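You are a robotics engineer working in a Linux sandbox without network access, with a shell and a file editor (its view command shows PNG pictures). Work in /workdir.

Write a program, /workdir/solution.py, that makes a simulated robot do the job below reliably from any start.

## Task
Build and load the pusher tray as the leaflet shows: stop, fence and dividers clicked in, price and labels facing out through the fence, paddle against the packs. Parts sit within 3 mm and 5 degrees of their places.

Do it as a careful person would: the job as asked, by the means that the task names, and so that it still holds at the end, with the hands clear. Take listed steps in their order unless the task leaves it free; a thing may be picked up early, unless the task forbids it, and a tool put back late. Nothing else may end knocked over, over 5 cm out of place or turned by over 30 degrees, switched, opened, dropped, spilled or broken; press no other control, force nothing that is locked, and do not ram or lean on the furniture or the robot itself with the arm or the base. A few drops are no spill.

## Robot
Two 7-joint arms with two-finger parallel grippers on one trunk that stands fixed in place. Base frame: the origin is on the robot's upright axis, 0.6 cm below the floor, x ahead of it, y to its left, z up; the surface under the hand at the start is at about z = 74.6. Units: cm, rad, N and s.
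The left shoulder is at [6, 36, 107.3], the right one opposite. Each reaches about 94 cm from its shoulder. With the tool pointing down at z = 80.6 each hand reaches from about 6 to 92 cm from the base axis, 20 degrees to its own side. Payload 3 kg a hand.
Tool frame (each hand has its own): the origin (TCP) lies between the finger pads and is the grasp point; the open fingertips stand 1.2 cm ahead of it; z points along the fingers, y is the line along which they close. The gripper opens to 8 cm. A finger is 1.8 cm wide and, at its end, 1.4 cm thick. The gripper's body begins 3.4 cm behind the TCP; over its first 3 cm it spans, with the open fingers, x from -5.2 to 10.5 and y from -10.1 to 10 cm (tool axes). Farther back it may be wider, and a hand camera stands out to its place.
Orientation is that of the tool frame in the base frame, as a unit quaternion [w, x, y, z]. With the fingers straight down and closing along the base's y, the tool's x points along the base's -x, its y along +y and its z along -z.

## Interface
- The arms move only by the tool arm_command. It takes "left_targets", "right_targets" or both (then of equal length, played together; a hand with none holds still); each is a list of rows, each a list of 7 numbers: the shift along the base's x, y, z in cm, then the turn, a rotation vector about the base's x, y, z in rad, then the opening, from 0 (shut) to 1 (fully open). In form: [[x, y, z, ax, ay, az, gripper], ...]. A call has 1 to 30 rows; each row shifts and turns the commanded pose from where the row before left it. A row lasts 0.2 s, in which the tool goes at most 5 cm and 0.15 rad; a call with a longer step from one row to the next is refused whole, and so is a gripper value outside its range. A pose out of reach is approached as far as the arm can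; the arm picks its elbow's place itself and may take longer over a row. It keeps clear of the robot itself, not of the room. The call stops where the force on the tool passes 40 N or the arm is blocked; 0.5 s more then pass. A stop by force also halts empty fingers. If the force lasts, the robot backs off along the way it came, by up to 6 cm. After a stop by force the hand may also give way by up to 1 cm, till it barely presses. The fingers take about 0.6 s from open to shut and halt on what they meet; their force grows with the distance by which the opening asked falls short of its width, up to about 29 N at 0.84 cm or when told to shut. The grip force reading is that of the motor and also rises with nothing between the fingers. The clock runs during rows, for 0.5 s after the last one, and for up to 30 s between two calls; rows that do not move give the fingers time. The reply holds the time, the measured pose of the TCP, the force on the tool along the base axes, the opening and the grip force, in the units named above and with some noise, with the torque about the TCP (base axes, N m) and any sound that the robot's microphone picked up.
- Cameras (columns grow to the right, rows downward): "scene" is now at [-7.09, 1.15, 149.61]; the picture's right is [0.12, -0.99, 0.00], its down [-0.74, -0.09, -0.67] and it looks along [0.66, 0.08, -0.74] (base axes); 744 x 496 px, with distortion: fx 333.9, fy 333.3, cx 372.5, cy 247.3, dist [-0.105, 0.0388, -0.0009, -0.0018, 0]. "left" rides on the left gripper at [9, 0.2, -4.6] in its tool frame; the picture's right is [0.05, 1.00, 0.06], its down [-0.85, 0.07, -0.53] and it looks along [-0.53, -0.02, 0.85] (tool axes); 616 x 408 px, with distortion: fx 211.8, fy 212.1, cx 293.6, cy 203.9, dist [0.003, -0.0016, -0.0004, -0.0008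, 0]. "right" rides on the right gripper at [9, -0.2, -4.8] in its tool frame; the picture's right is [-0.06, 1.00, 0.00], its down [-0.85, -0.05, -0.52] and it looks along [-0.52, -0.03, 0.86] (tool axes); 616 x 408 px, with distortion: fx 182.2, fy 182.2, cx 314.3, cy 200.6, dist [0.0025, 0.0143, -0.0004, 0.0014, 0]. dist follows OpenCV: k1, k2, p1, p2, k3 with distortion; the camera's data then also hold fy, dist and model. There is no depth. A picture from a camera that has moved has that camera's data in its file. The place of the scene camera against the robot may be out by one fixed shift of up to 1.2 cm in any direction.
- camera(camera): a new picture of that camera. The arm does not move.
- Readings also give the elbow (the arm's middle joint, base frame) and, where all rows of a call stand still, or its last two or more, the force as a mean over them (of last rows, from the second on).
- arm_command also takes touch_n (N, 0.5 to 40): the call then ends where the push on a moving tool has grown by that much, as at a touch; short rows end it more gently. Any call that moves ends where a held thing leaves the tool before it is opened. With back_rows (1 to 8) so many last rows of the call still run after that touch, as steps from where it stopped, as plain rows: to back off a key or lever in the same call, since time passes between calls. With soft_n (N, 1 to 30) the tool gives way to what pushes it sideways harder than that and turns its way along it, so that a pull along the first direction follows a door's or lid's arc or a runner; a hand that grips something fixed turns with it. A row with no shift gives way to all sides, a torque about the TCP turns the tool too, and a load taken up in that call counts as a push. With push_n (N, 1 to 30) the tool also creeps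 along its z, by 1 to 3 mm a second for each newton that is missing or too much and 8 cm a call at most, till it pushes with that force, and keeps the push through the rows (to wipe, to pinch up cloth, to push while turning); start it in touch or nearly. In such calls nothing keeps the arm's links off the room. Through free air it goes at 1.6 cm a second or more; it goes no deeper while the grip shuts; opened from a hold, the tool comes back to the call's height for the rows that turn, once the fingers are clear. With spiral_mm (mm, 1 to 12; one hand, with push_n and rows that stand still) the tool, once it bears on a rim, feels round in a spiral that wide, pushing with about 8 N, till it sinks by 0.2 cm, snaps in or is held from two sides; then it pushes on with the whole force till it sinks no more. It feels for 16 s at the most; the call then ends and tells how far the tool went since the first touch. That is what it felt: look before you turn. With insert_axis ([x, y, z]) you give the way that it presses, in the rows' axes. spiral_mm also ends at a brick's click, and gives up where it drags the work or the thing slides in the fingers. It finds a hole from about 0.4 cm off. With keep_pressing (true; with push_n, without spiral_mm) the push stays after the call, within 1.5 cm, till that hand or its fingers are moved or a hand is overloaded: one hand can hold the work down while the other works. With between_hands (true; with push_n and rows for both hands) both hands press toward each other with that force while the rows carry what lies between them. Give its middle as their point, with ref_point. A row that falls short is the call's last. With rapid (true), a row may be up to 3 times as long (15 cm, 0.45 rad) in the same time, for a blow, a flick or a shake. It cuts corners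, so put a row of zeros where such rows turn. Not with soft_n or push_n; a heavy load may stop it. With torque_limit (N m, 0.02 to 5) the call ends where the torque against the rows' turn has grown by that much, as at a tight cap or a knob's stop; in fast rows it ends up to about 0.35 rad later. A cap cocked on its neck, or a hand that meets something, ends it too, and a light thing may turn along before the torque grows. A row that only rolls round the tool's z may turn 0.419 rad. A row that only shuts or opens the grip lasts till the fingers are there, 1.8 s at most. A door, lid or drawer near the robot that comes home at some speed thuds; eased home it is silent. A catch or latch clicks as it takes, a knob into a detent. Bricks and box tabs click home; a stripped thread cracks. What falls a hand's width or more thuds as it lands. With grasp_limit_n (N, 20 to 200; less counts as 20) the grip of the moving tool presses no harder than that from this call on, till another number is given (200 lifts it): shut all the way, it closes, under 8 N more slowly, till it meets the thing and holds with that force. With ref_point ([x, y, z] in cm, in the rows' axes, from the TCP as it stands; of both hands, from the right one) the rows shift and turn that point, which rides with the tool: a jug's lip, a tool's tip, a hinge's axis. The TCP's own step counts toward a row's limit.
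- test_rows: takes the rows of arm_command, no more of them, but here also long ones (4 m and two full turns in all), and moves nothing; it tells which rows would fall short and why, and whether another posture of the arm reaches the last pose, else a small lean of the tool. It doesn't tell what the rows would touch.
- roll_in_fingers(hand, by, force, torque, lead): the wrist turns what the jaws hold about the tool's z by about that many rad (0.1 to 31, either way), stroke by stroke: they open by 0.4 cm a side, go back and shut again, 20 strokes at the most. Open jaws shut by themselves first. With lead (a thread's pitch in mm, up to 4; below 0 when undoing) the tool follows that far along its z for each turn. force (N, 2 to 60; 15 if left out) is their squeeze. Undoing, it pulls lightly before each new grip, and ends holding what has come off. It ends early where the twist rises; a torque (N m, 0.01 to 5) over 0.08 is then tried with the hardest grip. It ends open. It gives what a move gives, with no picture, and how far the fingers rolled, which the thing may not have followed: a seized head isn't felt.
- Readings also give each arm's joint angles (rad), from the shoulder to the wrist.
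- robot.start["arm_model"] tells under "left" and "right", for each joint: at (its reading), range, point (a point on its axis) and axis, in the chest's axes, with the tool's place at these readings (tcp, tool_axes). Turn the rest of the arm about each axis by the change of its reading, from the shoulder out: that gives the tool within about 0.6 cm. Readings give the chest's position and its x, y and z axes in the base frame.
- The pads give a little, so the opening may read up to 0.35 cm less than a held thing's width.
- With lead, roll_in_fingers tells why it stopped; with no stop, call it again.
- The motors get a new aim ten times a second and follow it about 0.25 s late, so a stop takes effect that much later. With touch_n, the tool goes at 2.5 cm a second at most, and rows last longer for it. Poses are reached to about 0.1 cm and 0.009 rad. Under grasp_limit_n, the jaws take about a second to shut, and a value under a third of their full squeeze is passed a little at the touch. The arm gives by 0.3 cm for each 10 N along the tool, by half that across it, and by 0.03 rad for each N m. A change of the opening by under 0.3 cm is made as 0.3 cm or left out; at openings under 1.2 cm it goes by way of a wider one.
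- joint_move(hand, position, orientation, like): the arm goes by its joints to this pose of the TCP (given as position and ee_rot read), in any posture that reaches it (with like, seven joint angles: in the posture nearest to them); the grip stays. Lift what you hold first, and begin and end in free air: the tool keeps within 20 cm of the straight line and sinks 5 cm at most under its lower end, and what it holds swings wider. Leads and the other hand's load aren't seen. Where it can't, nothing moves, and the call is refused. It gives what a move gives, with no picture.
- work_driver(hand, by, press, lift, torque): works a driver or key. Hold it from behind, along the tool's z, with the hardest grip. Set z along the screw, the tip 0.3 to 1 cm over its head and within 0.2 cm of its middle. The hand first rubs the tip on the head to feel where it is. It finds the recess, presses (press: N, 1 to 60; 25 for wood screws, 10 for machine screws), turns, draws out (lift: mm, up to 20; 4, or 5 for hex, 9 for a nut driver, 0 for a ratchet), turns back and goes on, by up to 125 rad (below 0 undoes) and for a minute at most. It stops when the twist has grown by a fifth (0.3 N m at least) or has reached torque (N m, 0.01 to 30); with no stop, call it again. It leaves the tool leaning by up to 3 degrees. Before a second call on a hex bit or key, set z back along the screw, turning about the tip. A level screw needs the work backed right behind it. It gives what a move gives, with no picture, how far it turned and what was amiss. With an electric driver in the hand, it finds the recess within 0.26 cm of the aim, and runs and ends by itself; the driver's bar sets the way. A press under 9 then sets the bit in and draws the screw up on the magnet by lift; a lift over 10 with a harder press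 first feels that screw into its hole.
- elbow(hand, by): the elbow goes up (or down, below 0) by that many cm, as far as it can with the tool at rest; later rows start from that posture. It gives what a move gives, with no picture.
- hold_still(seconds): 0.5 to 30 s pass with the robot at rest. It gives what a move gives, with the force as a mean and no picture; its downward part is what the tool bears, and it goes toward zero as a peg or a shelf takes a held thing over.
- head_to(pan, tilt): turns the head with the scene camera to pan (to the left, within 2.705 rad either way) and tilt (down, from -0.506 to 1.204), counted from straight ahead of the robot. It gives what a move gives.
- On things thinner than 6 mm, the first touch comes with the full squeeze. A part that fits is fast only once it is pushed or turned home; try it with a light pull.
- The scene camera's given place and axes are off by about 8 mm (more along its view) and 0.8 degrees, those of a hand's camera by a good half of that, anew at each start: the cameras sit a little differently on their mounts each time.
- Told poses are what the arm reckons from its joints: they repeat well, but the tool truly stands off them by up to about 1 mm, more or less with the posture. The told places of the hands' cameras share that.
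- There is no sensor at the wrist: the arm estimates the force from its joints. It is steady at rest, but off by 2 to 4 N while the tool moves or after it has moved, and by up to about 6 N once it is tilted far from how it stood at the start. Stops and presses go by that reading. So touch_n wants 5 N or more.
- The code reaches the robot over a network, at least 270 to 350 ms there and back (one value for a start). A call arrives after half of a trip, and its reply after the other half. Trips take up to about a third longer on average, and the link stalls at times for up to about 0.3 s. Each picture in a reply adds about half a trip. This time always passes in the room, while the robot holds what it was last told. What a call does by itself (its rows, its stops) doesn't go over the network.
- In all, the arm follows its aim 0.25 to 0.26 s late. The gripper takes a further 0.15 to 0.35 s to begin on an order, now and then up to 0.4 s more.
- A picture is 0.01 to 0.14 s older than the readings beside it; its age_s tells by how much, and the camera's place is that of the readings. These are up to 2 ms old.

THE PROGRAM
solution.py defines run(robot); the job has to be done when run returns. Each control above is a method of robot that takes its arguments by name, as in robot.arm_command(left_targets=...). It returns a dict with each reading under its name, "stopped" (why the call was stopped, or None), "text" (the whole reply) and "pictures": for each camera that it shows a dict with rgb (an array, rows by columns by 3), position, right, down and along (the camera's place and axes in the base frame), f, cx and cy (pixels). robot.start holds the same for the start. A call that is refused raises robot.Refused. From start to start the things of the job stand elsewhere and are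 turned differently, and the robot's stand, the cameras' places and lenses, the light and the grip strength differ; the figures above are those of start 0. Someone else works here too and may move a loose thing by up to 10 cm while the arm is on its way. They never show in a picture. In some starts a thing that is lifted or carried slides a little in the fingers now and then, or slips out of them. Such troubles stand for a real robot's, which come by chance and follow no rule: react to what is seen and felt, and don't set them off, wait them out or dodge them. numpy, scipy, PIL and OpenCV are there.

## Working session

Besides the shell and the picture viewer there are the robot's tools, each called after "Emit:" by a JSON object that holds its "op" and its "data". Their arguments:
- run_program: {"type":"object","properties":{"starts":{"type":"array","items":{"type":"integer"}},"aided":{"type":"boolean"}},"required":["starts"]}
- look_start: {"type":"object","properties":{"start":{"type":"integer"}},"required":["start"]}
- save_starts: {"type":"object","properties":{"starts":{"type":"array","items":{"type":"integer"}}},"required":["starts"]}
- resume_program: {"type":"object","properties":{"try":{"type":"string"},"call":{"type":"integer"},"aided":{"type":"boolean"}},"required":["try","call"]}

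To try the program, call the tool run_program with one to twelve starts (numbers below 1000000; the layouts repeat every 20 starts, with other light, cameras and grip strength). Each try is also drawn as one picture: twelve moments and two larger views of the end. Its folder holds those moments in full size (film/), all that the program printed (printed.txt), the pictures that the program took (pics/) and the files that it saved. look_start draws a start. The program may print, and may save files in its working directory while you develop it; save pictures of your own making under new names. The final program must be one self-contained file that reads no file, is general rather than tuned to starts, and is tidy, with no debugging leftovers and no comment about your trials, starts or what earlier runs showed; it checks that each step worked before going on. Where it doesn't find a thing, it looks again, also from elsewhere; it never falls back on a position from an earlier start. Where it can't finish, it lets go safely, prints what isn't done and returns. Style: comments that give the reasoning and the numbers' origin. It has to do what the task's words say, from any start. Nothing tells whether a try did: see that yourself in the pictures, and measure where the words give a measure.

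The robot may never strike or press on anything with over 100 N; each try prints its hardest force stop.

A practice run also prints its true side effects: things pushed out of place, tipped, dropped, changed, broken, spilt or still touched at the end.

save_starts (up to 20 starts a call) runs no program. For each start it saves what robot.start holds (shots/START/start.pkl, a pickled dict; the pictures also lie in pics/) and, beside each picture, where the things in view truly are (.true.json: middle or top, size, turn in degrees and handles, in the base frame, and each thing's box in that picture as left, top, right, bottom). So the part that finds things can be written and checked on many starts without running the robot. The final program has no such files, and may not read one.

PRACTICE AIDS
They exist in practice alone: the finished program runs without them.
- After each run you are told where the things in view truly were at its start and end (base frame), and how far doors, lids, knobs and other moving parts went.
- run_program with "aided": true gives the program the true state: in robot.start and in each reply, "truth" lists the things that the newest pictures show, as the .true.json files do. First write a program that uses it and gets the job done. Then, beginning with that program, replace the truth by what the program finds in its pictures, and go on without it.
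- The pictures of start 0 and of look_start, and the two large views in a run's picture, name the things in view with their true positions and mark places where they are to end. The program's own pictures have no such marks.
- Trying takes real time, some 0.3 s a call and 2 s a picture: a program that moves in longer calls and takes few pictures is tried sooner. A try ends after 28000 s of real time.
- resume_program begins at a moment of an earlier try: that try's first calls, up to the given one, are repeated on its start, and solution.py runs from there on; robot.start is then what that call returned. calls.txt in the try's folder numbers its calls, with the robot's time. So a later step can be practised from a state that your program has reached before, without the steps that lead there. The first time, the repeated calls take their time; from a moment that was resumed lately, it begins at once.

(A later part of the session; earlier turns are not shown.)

```bash
cd /workdir && cat src/d_arm.py src/e_room.py
```

```text
# ---------------------------------------------------------------------------------------------
# The arms
# ---------------------------------------------------------------------------------------------

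OPEN = 8.0                      # the gripper's full opening
ROW_CM, ROW_RAD, ROWS = 4.8, 0.145, 30      # just under what arm_command takes
DOWN = pose(axes=np.diag([-1.0, 1, -1]))    # fingers down, camera toward the robot


def beads(*strings):
    """Balls (x, y, z, radius) that overlap along each (from, to, radius)."""
    return np.array([(*centre, radius) for a, b, radius in strings
                     for centre in np.linspace(a, b, 1 + int(np.ceil(np.linalg.norm(np.subtract(b, a))
                                                                     / max(radius, 0.9))))])


# The hand as balls in the tool frame; a finger's y counts from its pad.
FINGER = beads(*[((x, 0.3, z), (x, 1.1, z), 0.3) for x in (-0.63, 0, 0.63) for z in (0.93, 0.2)],
               ((0, 0.95, -0.6), (0, 0.95, -0.6), 0.95), ((0, 1.2, -1.7), (0, 1.5, -2.8), 1.15))
HAND = beads(((0, -8.5, -5.4), (0, 8.5, -5.4), 2.1), ((0, -7.5, -9), (0, 7.5, -9), 3.0),       # body
             *[((x, -0.7, z), (x, 0.7, z), 0.7) for x, z in ((-4.6, -5.1), (-4.6, -7.5))],      # rear block
             ((-3.8, 0, -6), (-3.8, 0, -6.8), 1.4),
             *[((x, -0.7, z), (x, 0.7, z), 0.7) for x, z in ((8.55, -5.4), (9.9, -6.8))],       # camera
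             ((8.3, 0, -5.9), (9.1, 0, -6.9), 1.2), ((7, 0, -7.6), (4, 0, -8.7), 1.4),
             ((0, 0, -13), (0, 0, -27), 4.7), ((0, -6.8, -13.5), (0, 6.8, -13.5), 2.6))         # wrist


def hand_balls(tools, width):
    """Centres (pose by ball) and radii of the balls of a hand, open by one width or one for each pose."""
    balls = np.vstack([FINGER, FINGER * [1, -1, 1, 1], HAND])
    outward = np.repeat([0.5, -0.5, 0], [len(FINGER), len(FINGER), len(HAND)])[:, None] * Y
    tools = np.reshape(tools, (-1, 4, 4))
    centres = balls[:, :3] + np.reshape(width, (-1, 1, 1)) * outward
    return centres @ tools[:, :3, :3].transpose(0, 2, 1) + tools[:, None, :3, 3], balls[:, 3]


class Trouble(Exception):
    """A step did not go as planned."""


class Arm:
    """One arm: its model, its latest readings and its moves."""

    def __init__(self, robot, name, listen):
        self.robot, self.name, self.listen = robot, name, listen
        self.side = 1 if name == "left" else -1
        model = robot.start["arm_model"][name]
        chest = pose(robot.start["chest position"], np.transpose(robot.start["chest axes"]))
        self.zero = np.array(model["at"])
        self.low, self.high = np.transpose(model["range"])
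        self.points, self.axes = carry(chest, model["point"]), unit(model["axis"]) @ chest[:3, :3].T
        self.tool = chest @ pose(model["tcp"], Rotation.from_matrix(np.transpose(model["tool_axes"])).as_matrix())
        self.shoulder = self.points[0]
        self.read(robot.start)
        self.aim, self.opening = self.pose, self.width      # what was last commanded
        self.load = self.hold = None                        # the thing held, and its pose in the tool frame
        self.gripped = 0                                    # its width
        self.shunned = []                                   # tool poses at which something went wrong
        # Beside the table and high up, the hand is out of the other's way and of the scene camera's.
        self.parking = shift(38, 62 * self.side, 110) @ turn(0.6 * self.side * Z) @ DOWN

    def read(self, reply):
        w, x, y, z = reply[self.name + "_ee_rot"]
        self.pose = pose(reply[self.name + "_position"], Rotation.from_quat([x, y, z, w]).as_matrix())
        self.joints = np.array(reply[self.name + "_joint angles"])
        self.width = reply[self.name + "_width"]
        self.force = np.array(reply.get(self.name + "_mean force", reply[self.name + "_wrist_force"]))

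    def holding(self):
        return self.load is not None and self.width > 0.4 * self.gripped

    def check_load(self):
        if not self.holding():
            raise Trouble(f"the {self.load.kind.name} has slipped out of the fingers")

    def forward(self, joints):
        """Tool poses, and each joint's point and axis, for rows of joint angles."""
        T = np.tile(np.eye(4), (len(joints), 1, 1))
        points, axes = [], []
        for point, axis, angle in zip(self.points, self.axes, (joints - self.zero).T):
            points.append(T[:, :3, :3] @ point + T[:, :3, 3])
            axes.append(T[:, :3, :3] @ axis)
            T[:, :3, :3] = T[:, :3, :3] @ Rotation.from_rotvec(np.outer(angle, axis)).as_matrix()
            T[:, :3, 3] = points[-1] - T[:, :3, :3] @ point
        return T @ self.tool, np.stack(points, axis=1), np.stack(axes, axis=1)

    def postures(self, tools, joints=None):
        """Joint angles for tool poses, elbow up as the arm prefers it, and how strained they are.

        The strain is near 0 in an easy posture, 1 and more near a joint's end, a straight elbow
        or a straight wrist, and infinite out of reach.
        """
        tools = np.array(tools).reshape(-1, 4, 4)
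        middle = (self.low + self.high) / 2
        if joints is None:
            joints = np.tile([0, 0.3, 0, 2.0, 0, 0.85, middle[6]], (len(tools), 1))
            out = tools[:, :3, 3] - 20 * tools[:, :3, 2] - self.shoulder
            joints[:, 0] = np.arctan2(out[:, 1], out[:, 0]) * self.axes[0, 2]
            now, _, axes = self.forward(joints)
            twist = Rotation.from_matrix(tools[:, :3, :3] @ now[:, :3, :3].transpose(0, 2, 1)).as_quat()
            joints[:, 6] += 2 * np.arctan2((twist[:, :3] * axes[:, 6]).sum(axis=1), twist[:, 3])
        for bias in [0.03] * 7 + [0] * 5:
            now, points, axes = self.forward(joints)
            # 30 cm weigh as much as one radian.
            miss = np.c_[(tools - now)[:, :3, 3] / 30,
                         Rotation.from_matrix(tools[:, :3, :3] @ now[:, :3, :3].transpose(0, 2, 1)).as_rotvec()]
            J = np.concatenate([np.cross(axes, now[:, None, :3, 3] - points) / 30, axes], axis=2)
            pull = bias * np.array([0, 0, 1, 0, 0.05, 0, 0])
            step = np.linalg.solve(J @ J.transpose(0, 2, 1) + np.diag(pull + 0.003 + bias),
                                   J @ miss[..., None] - (pull * joints)[..., None])[..., 0]
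            joints = joints + step / np.maximum(1, abs(step).max(axis=1, keepdims=True) / 0.6)
            joints[:, 6] = (joints[:, 6] - middle[6] + np.pi) % (2 * np.pi) - np.pi + middle[6]
        spare = np.minimum(joints - self.low, self.high - joints).min(axis=1)
        strain = (np.maximum(0, 1.3 - spare / 0.4) ** 2 + np.maximum(0, 2.6 - joints[:, 3] / 0.4) ** 2
                  + np.maximum(0, 1 - joints[:, 5] / 0.35) ** 2 + (joints[:, 4] / 1.5) ** 4)
        return joints, np.where((np.linalg.norm(miss, axis=1) < 0.004) & (spare > 0.06), strain, np.inf)

    def balls(self, tools, joints, width):
        """Centres (pose by ball) and radii of balls that fill the hand and the arm."""
        tools = np.reshape(tools, (-1, 4, 4))
        points = self.forward(np.reshape(joints, (-1, 7)))[1]
        behind_wrist = tools[:, :3, 3] - 20.7 * tools[:, :3, 2]
        centres, radii = [[part] for part in hand_balls(tools, width)]
        for a, b, count, radius in ((behind_wrist, points[:, 5], 3, 5.5), (points[:, 5], points[:, 3], 8, 8.0),
                                    (points[:, 3], points[:, 1], 5, 9.0)):
            centres.append(np.linspace(a, b, count, axis=1))
            radii.append(np.full(count, radius))
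        return np.concatenate(centres, axis=1), np.concatenate(radii)

    def rows(self, poses, pace):
        rows, last = [], self.aim
        for goal in poses:
            step = step_between(last, goal)
            length = max(np.linalg.norm(step[:3]) / ROW_CM, np.linalg.norm(step[3:]) / ROW_RAD)
            count = max(1, int(np.ceil(length / pace)))
            rows += [[*map(float, step / count), float(np.clip(self.opening / OPEN, 0, 1))]] * count
            last = goal
        return rows

    def can_follow(self, poses):
        """Ask the robot whether it reaches all along these poses."""
        try:
            reply = self.robot.test_rows(**{self.name + "_targets": self.rows(poses, np.inf)})
        except self.robot.Refused:
            return False
        return "every row is in reach" in reply["text"]

    def go(self, *poses, pace=1.0, **options):
        """Move through the poses at that share of full speed. Tells why it stopped early, if it did."""
        rows = self.rows(poses, pace)
        for first in range(0, len(rows), ROWS):
            reply = self.robot.arm_command(**{self.name + "_targets": rows[first:first + ROWS]}, **options)
            self.listen(reply)
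            if reply["stopped"]:
                self.aim = self.pose
                return reply["stopped"]
        self.aim = poses[-1]
        return None

    def set_opening(self, opening, **options):
        self.opening = opening
        return self.go(self.aim, **options)

    def aim_for(self, goal):
        """What to command for that goal, given how far the tool now stands off its aim."""
        return stepped(self.aim, step_between(self.pose, goal))

    def settle(self, goal, within=0.03):
        """Take out the millimetre by which friction in the joints leaves the tool short of its aim."""
        for _ in range(5):
            distance, angle = apart(self.pose, goal)
            if max(distance, 8 * angle) < within or distance > 0.6:
                break
            self.go(stepped(self.aim, 0.8 * step_between(self.pose, goal)))

    def feel(self, goal, step=0.12, force=6):
        """Go toward the goal by that step a row, till something is touched. Tells whether it was."""
        for _ in range(4):
            before = self.pose
            if not self.go(goal, pace=step / ROW_CM, touch_n=force):
                return False
            # The force is only estimated, so a touch counts once the tool can't get on.
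            if apart(before, self.pose)[0] < 0.1 or self.load and not self.holding():
                break
        return True
# ---------------------------------------------------------------------------------------------
# Keeping clear
# ---------------------------------------------------------------------------------------------

FAR = 4.0           # gaps wider than this are all alike
PASSING = 2.2       # gap kept at speed: the arm lags behind its aim and rounds corners
TALLEST = 11.0      # no part of the kit stands higher


class Room:
    """What is known to be in the way: the table, the things on it and the two arms."""

    def __init__(self, arms, table):
        self.arms, self.table = arms, table
        self.things = []
        self.lost = []          # those of them that have to be sought anew
        self.footing = box((20, 110), 50, (table,))     # the part of the table on which the kit lies
        self.unseen = TALLEST   # until the table is surveyed, a pack may be anywhere

    def other(self, arm):
        return self.arms[self.arms[0] is arm]

    def of_kind(self, kind):
        return [thing for thing in self.things if thing.kind is kind]

    @property
    def track(self):
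        return self.things[0]

    def holder(self, thing):
        return next((arm for arm in self.arms if arm.load is thing), None)

    def move(self, thing, to):
        """Note that a thing, with all that sits in it, is now at that pose."""
        for rider in self.things:
            if rider.base is thing:
                self.move(rider, to @ inverse(thing.pose) @ rider.pose)
        thing.pose = to

    def besides(self, thing):
        """All things but this one and what sits in it."""
        return [t for t in self.things if thing is None or thing not in (t, t.base)]

    def resting_places(self, thing):
        """Poses in which the thing can be left on free spots of the table.

        The table's edges are not known, but it surely lies between the things that stood on it.
        """
        spots = grid(self.footing.mean(axis=0), 40, 60, 1.5).reshape(-1, 3)
        sides = ConvexHull(self.footing[:, :2]).equations
        spots = spots[(spots[:, :2] @ sides[:, :2].T + sides[:, 2]).max(axis=1) < -1.5]
        room = np.min([t.gap(spots) for t in self.things], axis=0)
        # A flat card can't be picked up again, nor a pack that lies on its face.
        rests = [] if thing.kind is CARD else thing.kind.rests[:3 if thing.kind in (FENCE, STOP) else 1]
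        places = []
        for _ in range(12):
            spot = spots[room.argmax()]
            room[np.linalg.norm(spots - spot, axis=1) < 10] = 0
            places += [thing.resting(rest, spot, angle) for rest in rests for angle in np.arange(0, 360, 30) * DEG]
        points = thing.body.points[::5]
        gaps = self.gaps_to([t for t in self.things if t is not thing],
                            np.reshape([carry(T, points) for T in places], (-1, len(points), 3)), 0)
        return [T for T, gap in zip(places, gaps) if gap > 2]

    def crowding(self, thing, place):
        """How much the thing would hinder a hand, 10 cm wide to each side, at the other parts."""
        middle = carry(place, thing.body.middle)
        return sum(max(0, 17 - t.gap(middle)) / 2 for t in self.things
                   if t is not thing and t.kind in (TRACK, PADDLE, SPRING, FENCE, STOP, CARD, DIVIDER))

    def gaps_to(self, things, centres, radii):
        """For each row of balls, its least gap to the things and to the room around the table."""
        x, y, z = np.moveaxis(centres, 2, 0).copy()
        radii = np.broadcast_to(radii, x.shape)
        # There may be a wall right behind the kit, and signs as tall as the leaflet on the next tables.
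        low, high = self.footing.min(axis=0), self.footing.max(axis=0)
        aside, height = np.maximum(low[1] - y, y - high[1]), z - self.table
        around = np.minimum(high[0] + 8 - x, np.maximum(height - 30, 0.7 * (height + 11 - aside)))
        gaps = np.minimum(around - radii, FAR)
        within = radii + FAR
        for thing in things:
            corners = carry(thing.pose, thing.body.corners)
            middle, half = (corners.max(axis=0) + corners.min(axis=0)) / 2, np.ptp(corners, axis=0) / 2
            near = np.nonzero((abs(x - middle[0]) - half[0] < within) & (abs(y - middle[1]) - half[1] < within)
                              & (z - middle[2] - half[2] < within))
            gaps[near] = np.minimum(gaps[near], thing.gap(centres[near]) - radii[near])
        return gaps.min(axis=1)

    def gaps_to_other_arm(self, arm, centres, radii):
        other = self.other(arm)
        theirs, sizes = other.balls(other.pose, other.joints, other.width)
        mine, big = radii > 0.9, sizes > 0.9
        between = cdist(centres[:, mine].reshape(-1, 3), theirs[0, big]) - sizes[big]
        # The robot holds its arms apart by itself and would fall short; leave it 2 cm more.
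        return (between.min(axis=1).reshape(len(centres), -1) - radii[mine]).min(axis=1) - 2

    def passing_gaps(self, arm, tools, joints):
        """Least gaps of the arm, with what it holds, to everything else, for each tool pose."""
        others = self.besides(arm.load)
        centres, radii = arm.balls(tools, joints, max(arm.width, arm.opening))
        gaps = [self.gaps_to(others, centres, radii), self.gaps_to_other_arm(arm, centres, radii),
                (centres[..., 2] - radii).min(axis=1) - self.table - self.unseen]
        if arm.load:
            points = np.array([carry(T @ arm.hold, arm.load.body.points[::3]) for T in tools])
            gaps += [self.gaps_to(others, points, 0), points[..., 2].min(axis=1) - self.table]
        return np.min(gaps, axis=0)

    def routes(self, arm, goal):
        """Clear ways from the arm's aim to the goal, lowest first: up, across and down.

        The tool turns as it would if each joint went straight to its new angle, which takes the
        wrist round the way that its end stops allow.
        """
        start = arm.aim
        last, strain = arm.postures(goal)
        if np.isinf(strain[0]):
            return
        share = np.linspace(0, 1, 2 + int(abs(last[0] - arm.joints).max() / 0.9) | 1)[:, None]
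        seeds = arm.joints + share * (last - arm.joints)
        across = arm.forward(seeds)[0]
        across[0], across[-1] = start, goal
        line = start[:3, 3] + share * (goal - start)[:3, 3]
        at_ends = self.passing_gaps(arm, [start, goal], seeds[[0, -1]])
        top = max(start[2, 3], goal[2, 3])
        for height, bend in [(-np.inf, 0)] + [(top + up, bend) for up in (0, 4, 8, 13, 20, 28) for bend in (0, 14, -10)]:
            across[:, :3, 3] = line - bend * np.sin(np.pi * share) * X
            across[:, 2, 3] = np.maximum(line[:, 2], height)
            keys, key_seeds = [start, *across.copy(), goal], np.vstack([seeds[0], seeds, seeds[-1]])
            tools, joints = [], []
            for A, B, a, b in zip(keys, keys[1:], key_seeds, key_seeds[1:]):
                distance, angle = apart(A, B)
                for part in np.linspace(0, 1, 2 + int(distance / 2.5 + angle / 0.2))[1:]:
                    tools.append(stepped(A, part * step_between(A, B)))
                    joints.append(a + part * (b - a))
            joints, strain = arm.postures(tools, np.array(joints))
            # Near its ends, a way need be no freer than the end itself.
            wanted = np.min([np.minimum(PASSING, gap - 0.15 + 0.15 * np.linalg.norm((tools - end)[:, :3, 3], axis=1))
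                             for gap, end in zip(at_ends, (start, goal))], axis=0)
            if np.isfinite(strain[2:]).all() and (self.passing_gaps(arm, tools, joints) >= wanted).all():
                yield keys[1:]

    def travel(self, arm, goal, then=()):
        """Take the arm to the goal, if there is a way and it reaches the poses meant to follow."""
        for route in itertools.islice(self.routes(arm, goal), 3):
            if arm.can_follow([*route, *then]):
                # A repeated pose is a row at rest, which lets the arm catch up at a corner.
                stopped = arm.go(route[0], *route[:-1], *route[-2:], pace=0.6 if arm.load else 1.0)
                distance, angle = apart(arm.pose, goal)
                if stopped or distance > 1 or angle > 3 * DEG:
                    arm.aim = arm.pose
                    raise Trouble(stopped or f"the {arm.name} arm fell short")
                return True
        return False

    def park(self, arm):
        if apart(arm.aim, arm.parking)[0] > 1 and not self.travel(arm, arm.parking):
            arm.feel(shift(z=8) @ arm.aim, step=0.5, force=10)
            if not self.travel(arm, arm.parking):
                raise Trouble(f"the {arm.name} arm has no way out")

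    def make_way(self, arm, tools):
        """Park the other arm if it is near any of these tool poses."""
        joints = arm.postures(tools)[0]
        if self.gaps_to_other_arm(arm, *arm.balls(tools, joints, OPEN)).min() < PASSING:
            self.park(self.other(arm))

    def bring(self, arm, goal, then=()):
        """Travel, with the other arm out of the way; an empty hand may start afresh from its parking place."""
        self.make_way(arm, [goal, *then])
        for first in (None, self.other(arm), None if arm.load else arm):
            if first:
                self.park(first)
            if self.travel(arm, goal, then):
                return
        arm.shunned += [goal, *then]
        raise Trouble(f"the {arm.name} arm has no clear way")
```

```bash
cd /workdir && cat src/f_plan.py src/g_eyes.py
```

```text
# ---------------------------------------------------------------------------------------------
# Choosing grasps. A thing that lies on the wrong face, or within the wrong arm's reach, is set
# down on the way and taken anew; a pack that leaves the hand no room is set aside first.
# ---------------------------------------------------------------------------------------------

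SLACK = 0.6         # least room between open fingers and a thing, both sides together
BRUSHING = 0.6      # a hand that comes nearer than this to a pack might knock it over
DETOUR = 4.0        # cost of one more move; a barely usable grasp costs about as much

# grasp: the tool's pose in the thing's frame as it lies. hold: the thing's pose in the shut hand.
Move = collections.namedtuple("Move", "arm grasp hold width place final blockers")


class Grasps:
    """Tool poses in a thing's frame, each with the width between the fingers and a cost."""

    def __init__(self, rows):
        self.tools, self.widths, self.costs = map(np.array, zip(*rows))


def pinches_of(thing):
    """Each pinch of the thing, from all round its closing axis, as far as the thing leaves room."""
    pad = np.array([(x, 0, z) for x in np.linspace(-0.8, 0.8, 7) for z in np.linspace(-0.4, 1.1, 7)])
    for point, axis, width, cost in thing.kind.pinches:
        width, ahead = width * thing.scale, np.roll(axis, 1)
        tools = [thing.sized(pose(point, np.c_[np.cross(y, ahead), y, ahead])) @ turn(angle * Y)
                 for y in (axis, -axis) for angle in np.arange(0, 360, 5) * DEG]
        centres, radii = hand_balls(tools, width + 0.2)
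        for tool, gap in zip(tools, (thing.body.gap(centres) - radii).min(axis=1)):
            covered = (thing.body.gap(carry(tool, pad + (width / 2 - 0.05) * Y)) < 0).mean() if gap > 0.03 else 0
            if covered > 0.2:
                yield tool, width, cost + (1 - covered) ** 2


def grasp_costs(room, thing, grasps, places, movable=(), wanted=True):
    """Cost of each grasp (place by arm by grasp) with the thing at each place; infinite where it can't be."""
    tools = np.reshape(places, (-1, 1, 4, 4)) @ grasps.tools
    costs = np.full((len(places), 2, len(grasps.tools)), np.inf)
    # The hand comes and leaves straight from above, so the fingers have to close about level.
    lean = np.arccos(np.clip(-tools[..., 2, 2], -1, 1))
    place, grasp = np.nonzero(wanted & (lean < 73 * DEG) & (abs(tools[..., 2, 1]) < 0.4))
    centres, radii = hand_balls(tools[place, grasp], grasps.widths[grasp] + SLACK)
    over_table = (centres[..., 2] - radii).min(axis=1) - room.table
    usable = over_table > 0.1
    gaps = np.zeros(len(place))
    gaps[usable] = room.gaps_to([t for t in room.things if t not in (thing, *movable)], centres[usable], radii)
    usable &= gaps > 0.05
    if not usable.any():
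        return costs
    place, grasp, centres = place[usable], grasp[usable], centres[usable]
    base = grasps.costs[grasp] + lean[place, grasp] ** 2 + 0.3 / (gaps[usable] + 0.1) + 0.1 / over_table[usable]
    for other in movable:
        gaps = room.gaps_to([other], centres, radii)
        base += np.where(gaps < BRUSHING, 1.5 * DETOUR, 0.2 * (FAR - gaps))
    for number, arm in enumerate(room.arms):
        joints, strain = arm.postures(tools[place, grasp])
        links, sizes = arm.balls(tools[place, grasp], joints, 0)
        links, sizes = links[:, len(radii):], sizes[len(radii):]
        gaps = np.minimum(room.gaps_to(room.things, links, sizes), (links[..., 2] - sizes).min(axis=1) - room.table)
        for T in arm.shunned:       # what went wrong once is not tried again while there is another way
            strain += 2 * (np.linalg.norm((tools[place, grasp] - T) * [3, 3, 3, 1], axis=(1, 2)) < 1)
        costs[place, number, grasp] = np.where(gaps > 1, base + 1.5 * strain, np.inf)
    return costs


def ways_to_take(thing):
    """How the thing may be taken to lie, in its own frame, and at what cost."""
    yield from ((way, 0) for way in thing.kind.ways)
    if thing.kind is CARD:
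        # At the very end of the arm's reach the hand has to lean across the card. The fingers
        # then tip the card, and its light holder rocks a little till the card is out.
        pinch = thing.sized(pose(CARD.pinches[0][0]))
        for angle in (-20, -15, -10, -5, 5, 10, 15, 20):
            yield pinch @ turn(angle * DEG * X) @ inverse(pinch), abs(angle) * DETOUR / 5


def plan(room, thing, goals, drawbacks=0, movable=()):
    """The next move on the cheapest way that takes the thing to one of the goals, each with its drawback."""
    holder = room.holder(thing)
    rows = list(pinches_of(thing))
    grasps = Grasps(rows + [(inverse(holder.hold), holder.width, 0)] if holder else rows)
    ways, extra = map(np.array, zip(*ways_to_take(thing)))
    if holder:
        take = np.full((1, 2, len(grasps.tools)), np.inf)
        take[0, room.arms.index(holder), -1] = 0
    else:
        take = grasp_costs(room, thing, grasps, thing.pose @ ways, movable) + extra[:, None, None]

    places = goals
    onward = put = grasp_costs(room, thing, grasps, goals, movable) + np.reshape(drawbacks, (-1, 1, 1))
    # A single stop needs only the grasps that work at either end; more stops need them all.
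    at_ends = np.isfinite(np.concatenate([take, put])).any(axis=(0, 1))
    for stops, wanted, worth in ((1, at_ends, DETOUR), (3, True, 3 * DETOUR)):
        if (take.min(axis=0) + onward.min(axis=0, initial=np.inf)).min() > take.min() + put.min(initial=np.inf) + worth:
            rests = room.resting_places(thing)
            there = grasp_costs(room, thing, grasps, rests, movable, wanted)
            places, onward = goals + rests, put
            for _ in range(stops):
                remaining = (there + onward.min(axis=0)).min(axis=(1, 2)) + DETOUR
                onward = np.concatenate([put, there + remaining[:, None, None]])

    total = take.min(axis=0) + onward.min(axis=0, initial=np.inf)
    if np.isinf(total.min()):
        raise Trouble(f"there is no way to move the {thing.kind.name}")
    arm, grasp = np.unravel_index(total.argmin(), total.shape)
    way, place, tool = ways[take[:, arm, grasp].argmin()], onward[:, arm, grasp].argmin(), grasps.tools[grasp]
    hand = hand_balls([thing.pose @ way @ tool, places[place] @ tool], grasps.widths[grasp] + SLACK)
    plan.cost = (total.min(), take[:, arm, grasp].min())  # DEV
    return Move(room.arms[arm], way @ tool, inverse(tool), grasps.widths[grasp], places[place], place < len(goals),
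                [other for other in movable if room.gaps_to([other], *hand).min() < BRUSHING])


def card_costs(room, card, places, goal):
    """For each place of the card, the cost of taking it to the goal in one move, packs aside."""
    grasps, packs = Grasps(pinches_of(card)), room.of_kind(PACK)
    costs = grasp_costs(room, card, grasps, places, packs) + grasp_costs(room, card, grasps, [goal], packs)
    return costs.min(axis=(1, 2))


def within_one_reach(room, card, goal):
    return np.isfinite(card_costs(room, card, [card.pose @ way for way, _ in ways_to_take(card)], goal)).any()


def handing_places(room, card, goal):
    """Places for the card's holder from which one hand can take the card to the goal, with their costs."""
    places = room.resting_places(card.base)
    return places, card_costs(room, card, [T @ inverse(card.base.pose) @ card.pose for T in places], goal)
# ---------------------------------------------------------------------------------------------
# Looking: where to hold the cameras, and keeping the room's things up to date
# ---------------------------------------------------------------------------------------------

FOUND = 0.5         # the least merit of a thing that is really there
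SUPPORTED = 0.4     # the least edge support of a thing that is where it was expected
ROUGHLY = spread((2, 2, 0), (0, 0, 0.2), 0.07)
TRACK_FREEDOM = spread((0.3, 0.3, 0.01), (0.0003, 0.0003, 0.03))


class Eyes:
    def __init__(self, robot, room):
        self.robot, self.room = robot, room
        pictures = robot.start["pictures"]
        self.cameras = {name: Camera(name, picture) for name, picture in pictures.items()}
        self.mounts = {arm: inverse(arm.pose) @ told_pose(pictures[arm.name]) for arm in room.arms}

    def picture(self, arm=None):
        """A view from that arm's camera, or from the scene camera."""
        name = arm.name if arm else "scene"
        picture = self.robot.camera(camera=name)["pictures"][name]
        balls = [a.balls(a.pose, a.joints, a.width) for a in self.room.arms]
        return View(self.cameras[name], picture, [(centres[0], radii) for centres, radii in balls],
                    self.area(self.room.footing.mean(axis=0) - 4 * X, 23, 42, 2).reshape(-1, 3))

    def area(self, middle, half_x, half_y, step=0.6):
        return grid((*middle[:2], self.room.table), half_x, half_y, step)

    def look(self, arm, points, bearings, elevation, distance):
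        """A view of the points, as nearly as can be along one of the bearings, that steep and from that far."""
        room, points = self.room, np.reshape(points, (-1, 3))
        bearing, steep, extra, nod = np.reshape(np.meshgrid(
            bearings[0] + np.arange(0, 360, 18) * DEG, np.arange(elevation % 12 + 18, 90, 12) * DEG,
            (0, 6, 13, 22), (0, 20 * DEG)), (4, -1))
        level = np.c_[np.cos(bearing), np.sin(bearing), 0 * bearing]
        sight, along = [level * np.cos(a)[:, None] - np.outer(np.sin(a), Z) for a in (steep, steep + nod)]
        eyes = np.tile(np.eye(4), (len(level), 1, 1))
        eyes[:, :3] = np.stack([np.cross(Z, level), np.cross(along, np.cross(Z, level)), along,
                                points.mean(axis=0) - sight * (distance + extra)[:, None]], axis=2)
        tools = eyes @ inverse(self.mounts[arm])
        joints, strain = arm.postures(tools)
        off_bearing = np.arccos(np.cos(np.subtract.outer(bearing, bearings)).max(axis=1))
        costs = 2 * strain + off_bearing / (25 * DEG) + abs(steep / DEG - elevation) / 14 + extra / 8 + nod
        for T in arm.shunned:
            costs += 3 * (np.linalg.norm((tools - T)[:, :3, 3], axis=1) < 6)
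        choices = []
        for number in np.argsort(costs):
            if np.isinf(costs[number]) or len(choices) > 5 and costs[number] > sorted(choices)[5][0]:
                break
            if room.passing_gaps(arm, tools[[number]], joints[[number]])[0] > 2.5:
                hidden = self.hidden(points, eyes[number], arm.balls(tools[number], joints[number], OPEN), arm)
                choices.append((costs[number] + 8 * hidden.mean(), number))
        if not arm.load:
            arm.opening = OPEN
        for _, number in sorted(choices)[:6]:
            if room.travel(arm, tools[number]):
                return self.picture(arm)
        return None

    def hidden(self, points, eye, own_balls, arm):
        """Which points a camera at that pose would not see for the arms or the things."""
        other, place = self.room.other(arm), eye[:3, 3]
        rays, far = unit(points - place), np.linalg.norm(points - place, axis=1)
        hidden = np.zeros(len(points), bool)
        for centres, radii in (own_balls, other.balls(other.pose, other.joints, other.width)):
            ahead = rays @ (centres[0] - place).T
            across = ((centres[0] - place) ** 2).sum(axis=1) - ahead ** 2
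            hidden |= ((across < radii ** 2) & (ahead > 2.5) & (ahead < far[:, None])).any(axis=1)
        for thing in self.room.things:
            if thing.gap(points).min() > 0.05:      # not the one that is being looked at
                back = inverse(thing.pose)
                hidden |= thing.body.hides(carry(back, place), carry(back, points), 0)
        return hidden

    def sweep(self, arm, sights):
        """Views for rows of (point, bearing outward from the shoulder's, elevation, distance), in degrees."""
        self.room.park(self.room.other(arm))
        views = []
        for point, bearing, elevation, distance in sights:
            out = point - arm.shoulder
            views.append(self.look(arm, point, [np.arctan2(out[1], out[0]) + bearing * DEG * arm.side], elevation, distance))
        return [view for view in views if view]

    def nearer_arm(self, point):
        return min(self.room.arms, key=lambda arm: np.linalg.norm(point - arm.shoulder))

    def views_of_table(self, round_):
        """Four views by each hand, of the table before the track and beside it; other ones in each round."""
        middle, views = self.room.track.middle, []
        for arm in self.room.arms:
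            views += self.sweep(arm, [(middle + (x, y * arm.side, 2), bearing - 35 * round_, elevation, 36 + 4 * round_)
                                      for x, y, bearing, elevation in
                                      ((-17, 6, 20, 78), (14, 30, 0, 65), (0, 32, 50, 60), (-12, 30, 0, 75))])
        return views

    # The first look round

    def find_track_and_leaflet(self):
        """Both are large enough for the scene camera, which tells the hands where they may go."""
        room = self.room
        for head in (None, (0, 0.95), (0.35, 0.85), (-0.35, 0.85)):
            if head:
                self.robot.head_to(pan=head[0], tilt=head[1])
            scene = [self.picture()]
            found = find(Thing(TRACK, 1, np.eye(4)), TRACK.rests[:1], self.area(60 * X, 32, 45, 1), scene, [], ROUGHLY)
            if found and found[0].merit > 0.7 * FOUND:
                room.things = found[:1]
                room.footing = box((-28, 45), 45, (0,)) + room.track.pose[:3, 3]
                self.find_leaflet(scene)
                if room.of_kind(LEAFLET):
                    return scene
        raise Trouble("the track and the leaflet are not to be seen")

    def find_leaflet(self, views):
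        room = self.room
        room.things = [thing for thing in room.things if thing.kind is not LEAFLET]
        found = find(Thing(LEAFLET, 1, np.eye(4)), [np.eye(4)], self.area(room.track.middle + 28 * X, 16, 30, 1),
                     views, room.things, ROUGHLY)[:2]
        # Its three columns of drawings are much alike, so a match may be one column off.
        found += [measure(page.moved(page.pose @ shift(y=y * page.scale)), views, room.things, ROUGHLY, (12, 8, 5, 3, 2))
                  for page in found for y in (-13, 0, 13)]
        room.things += sorted([page for page in found if page.merit > 0.6 * FOUND], key=lambda page: page.merit)[-1:]

    def calibrate(self, round_):
        """Views from all sides give the track's pose and size, the table's height and how the cameras sit."""
        room, views = self.room, []
        track = room.track
        for arm in room.arms:
            views += self.sweep(arm, [(track.middle, bearing + 15 * round_, elevation, 29)
                                      for bearing, elevation in ((-55, 60), (0, 45), (10, 80), (75, 58))])
        cameras = [self.cameras[arm.name] for arm in room.arms]
        freedom = spread((3, 3, 1.5), (0.001, 0.001, 0.1), 0.07)
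        for guess in find(track, TRACK.rests[:1], self.area(track.middle, 14, 14, 1), views, [], ROUGHLY)[:1] + [track]:
            guess = guess.moved(guess.pose)
            fit({guess: freedom}, views, room.of_kind(LEAFLET), (24, 16, 10, 6, 4), cameras)
            # Only the rail tells the track's front from its rear.
            guess = max((measure(guess.moved(guess.pose @ way), views, []) for way in TWO_WAYS), key=lambda t: t.merit)
            fit({guess: freedom}, views, room.of_kind(LEAFLET), (4, 3, 2, 2), cameras)
            if guess.support > 0.65 and len(views) > 5:
                track.resize(guess.scale)
                track.pose = pose(guess.pose[:3, 3]) @ turn(np.arctan2(guess.pose[1, 0], guess.pose[0, 0]) * Z)
                room.table = room.footing[:, 2] = track.pose[2, 3]
                return views
            for owner in [*cameras, *views]:
                owner.error = np.eye(4)
        raise Trouble("the track could not be measured")

    def find_parts(self, views):
        """Find the loose parts, the plainest first, so that each is out of the way of the next search."""
        room = self.room
        missing = [Thing(kind, room.track.scale, np.eye(4)) for kind in
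                   (DIVIDER, DIVIDER, PADDLE, STOP, SPRING_HOLDER, CARD_HOLDER, PACK, PACK, PACK, FENCE)]
        for round_ in range(3):
            views = views + self.views_of_table(round_)
            found = []
            for thing in missing:
                if self.search(thing, self.area(room.track.middle, 34, 54), views):
                    room.things.append(thing)
                    found.append(thing)
            for thing in found:     # once more, now that it is known what hides what
                self.search(thing, self.area(thing.middle, 1.2, 1.2), views)
                missing.remove(thing)
            if not missing:
                break
            views = []
        for kind, holder_kind, seat in HELD_IN:
            for holder in room.of_kind(holder_kind):
                room.things.append(Thing(kind, holder.scale, holder.pose @ holder.sized(seat)))
                room.things[-1].base = holder
        if missing:
            raise Trouble("not found: " + ", ".join(thing.kind.name for thing in missing))
        room.footing = np.vstack([carry(thing.pose, thing.body.corners) for thing in room.things])
        room.footing[:, 2], room.unseen = room.table, 0

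    # Looking again

    def search(self, thing, area, views):
        """Seek a thing on the bare table, first on the face that it mostly lies on. Tells whether it was found."""
        rests = thing.kind.rests
        usual = rests[1:2] if thing.kind in (FENCE, STOP) else rests[:1]
        others = self.room.besides(thing)
        found = find(thing, usual, area, views, others)
        if thing.kind is not TRACK and not (found and found[0].merit > 0.65):
            for rest in rests:
                found += find(thing, [rest], area, views, others) if rest is not usual[0] else []
        best = max(found, key=lambda candidate: candidate.merit, default=None)
        note("search", thing, best)  # DEV
        if not best or best.merit < FOUND:
            return False
        thing.base = None
        self.room.move(thing, best.pose)
        return True

    def confirm(self, thing, views):
        """Whether the views show the thing about where it was; if so, its pose is brought up to date."""
        if thing.base and not self.confirm(thing.base, views):
            return False
        if thing.kind is TRACK:
            freedom = TRACK_FREEDOM
        elif thing.base:
            freedom = spread((0.2, 0.2, 0.1), (0.03, 0.03, 0.03))
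        else:
            freedom = ON_TABLE
        seen = thing.moved(thing.pose)
        others = [t for t in self.room.things if t is not thing]
        fit({seen: freedom}, views, others, (10, 6, 4, 3, 2))
        note("confirm", thing, seen, agreement(seen, views, others))  # DEV
        if seen.support < SUPPORTED:
            return False
        self.room.move(thing, seen.pose)
        return True

    def strayed(self, view):
        """The loose things that this view should show well, and does not."""
        room = self.room
        for thing in room.things:
            if not thing.base and thing.kind not in (LEAFLET, TRACK, SPRING, CARD) and not room.holder(thing):
                others, points = room.besides(thing), carry(thing.pose, thing.look.points[::4])
                clear = sample(view.uncovered(others), view.project(points)).mean()
                if clear > 0.8 and unit(view.eye - thing.middle)[2] > 0.45:
                    note("strayed", thing, None, agreement(thing, [view], others))  # DEV
                    if agreement(thing, [view], others) < 0.25:
                        yield thing

    def locate(self, thing, around):
        """Find a thing that is not where it was: first from close above that point, then on the whole table."""
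        arm = self.nearer_arm(around)
        for round_ in range(4):
            if round_ < 2:
                views = self.sweep(arm, [(around, bearing + 40 * round_, elevation, 30)
                                         for bearing, elevation in ((-50, 58), (0, 85), (50, 58))])
                area = self.area(around, 18, 18)
            else:
                views, area = self.views_of_table(round_ - 2), self.area(self.room.track.middle, 34, 54)
            if not views:
                continue
            carrier = thing
            while carrier.base:
                carrier = carrier.base
            if carrier is not thing:
                near = best_views(thing.middle, views)
                if (self.confirm(carrier, near) or self.search(carrier, area, views)) and self.confirm(thing, near):
                    return
            if self.search(thing, area, views):
                return
        raise Trouble(f"the {thing.kind.name} is nowhere to be seen")

    def read_card(self, card):
        """Turn the card's pose so that its printed side, which has the green band, is where it is seen."""
        arm, views = self.nearer_arm(card.middle), []
        self.room.park(self.room.other(arm))
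        sides = [card.moved(card.pose @ way) for way in TWO_WAYS]
        bearings = [np.arctan2(side.pose[1, 1], side.pose[0, 1]) for side in sides]
        others = [t for t in self.room.things if t not in (card, card.base)]
        for _ in range(3):
            view = self.look(arm, carry(card.pose, card.look.points[::6]), bearings, 40, 18)
            if not view or not self.confirm(card, [view]):
                return False
            front = card.moved(card.pose @ TWO_WAYS[int((view.eye - card.middle) @ card.pose[:3, 1] > 0)])
            band = carry(front.pose, card.scale * (grid(0, 2.5, 0.5, 0.25).reshape(-1, 3)[:, [0, 2, 1]] + (0, -0.1, 4.6)))
            shown = view.sees(band, others)
            if shown.mean() > 0.5 and unit(front.middle - view.eye) @ front.pose[:3, 1] > 0.25:
                green = sample(view.map_of("green"), view.project(band[shown])).mean()
                note("card", card, None, green)  # DEV
                card.pose = front.pose @ TWO_WAYS[int(green < 0.2)]
                return True
            arm.shunned.append(arm.pose)
        return False

    def measure_load(self, arm, views, with_track):
        """See how the load sits in the fingers, in which it may have slid. Tells whether it was seen.

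        The track is measured in the same views, so that errors of the cameras' poses cancel.
        """
        room, load = self.room, arm.load
        others = [t for t in room.things if t not in (load, room.track)]
        slip = spread((0.6, 0.05, 0.6), (0.015, 0.15, 0.015), frame=arm.pose)
        slip[:3, 3:6] = np.cross(slip[3:6, 3:6].T, (load.pose - arm.pose)[:3, 3]).T       # it turns about the pads
        results = []
        for x, z, angle in [(0, 0, 0), (0, 1, 0), (1, 0, 0), (-1, 0, 0), (0, 0, 0.2), (0, 0, -0.2), (0, -1, 0)]:
            seen = load.moved(arm.pose @ shift(x, 0, z) @ turn(angle * Y) @ arm.hold)
            track = room.track.moved(room.track.pose)
            fit({seen: slip, track: TRACK_FREEDOM} if with_track else {seen: slip}, views, others, (12, 8, 5, 3, 2, 2))
            results.append((seen, track))
            if seen.support > 0.6:
                break
        seen, track = max(results, key=lambda result: result[0].support)
        note("load", load, seen, len(results), track.support if with_track else 0)  # DEV
        if seen.support < SUPPORTED or with_track and track.support < SUPPORTED:
            return False
        arm.hold = inverse(arm.pose) @ seen.pose
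        room.move(load, seen.pose)
        room.move(room.track, track.pose)
        return True
```

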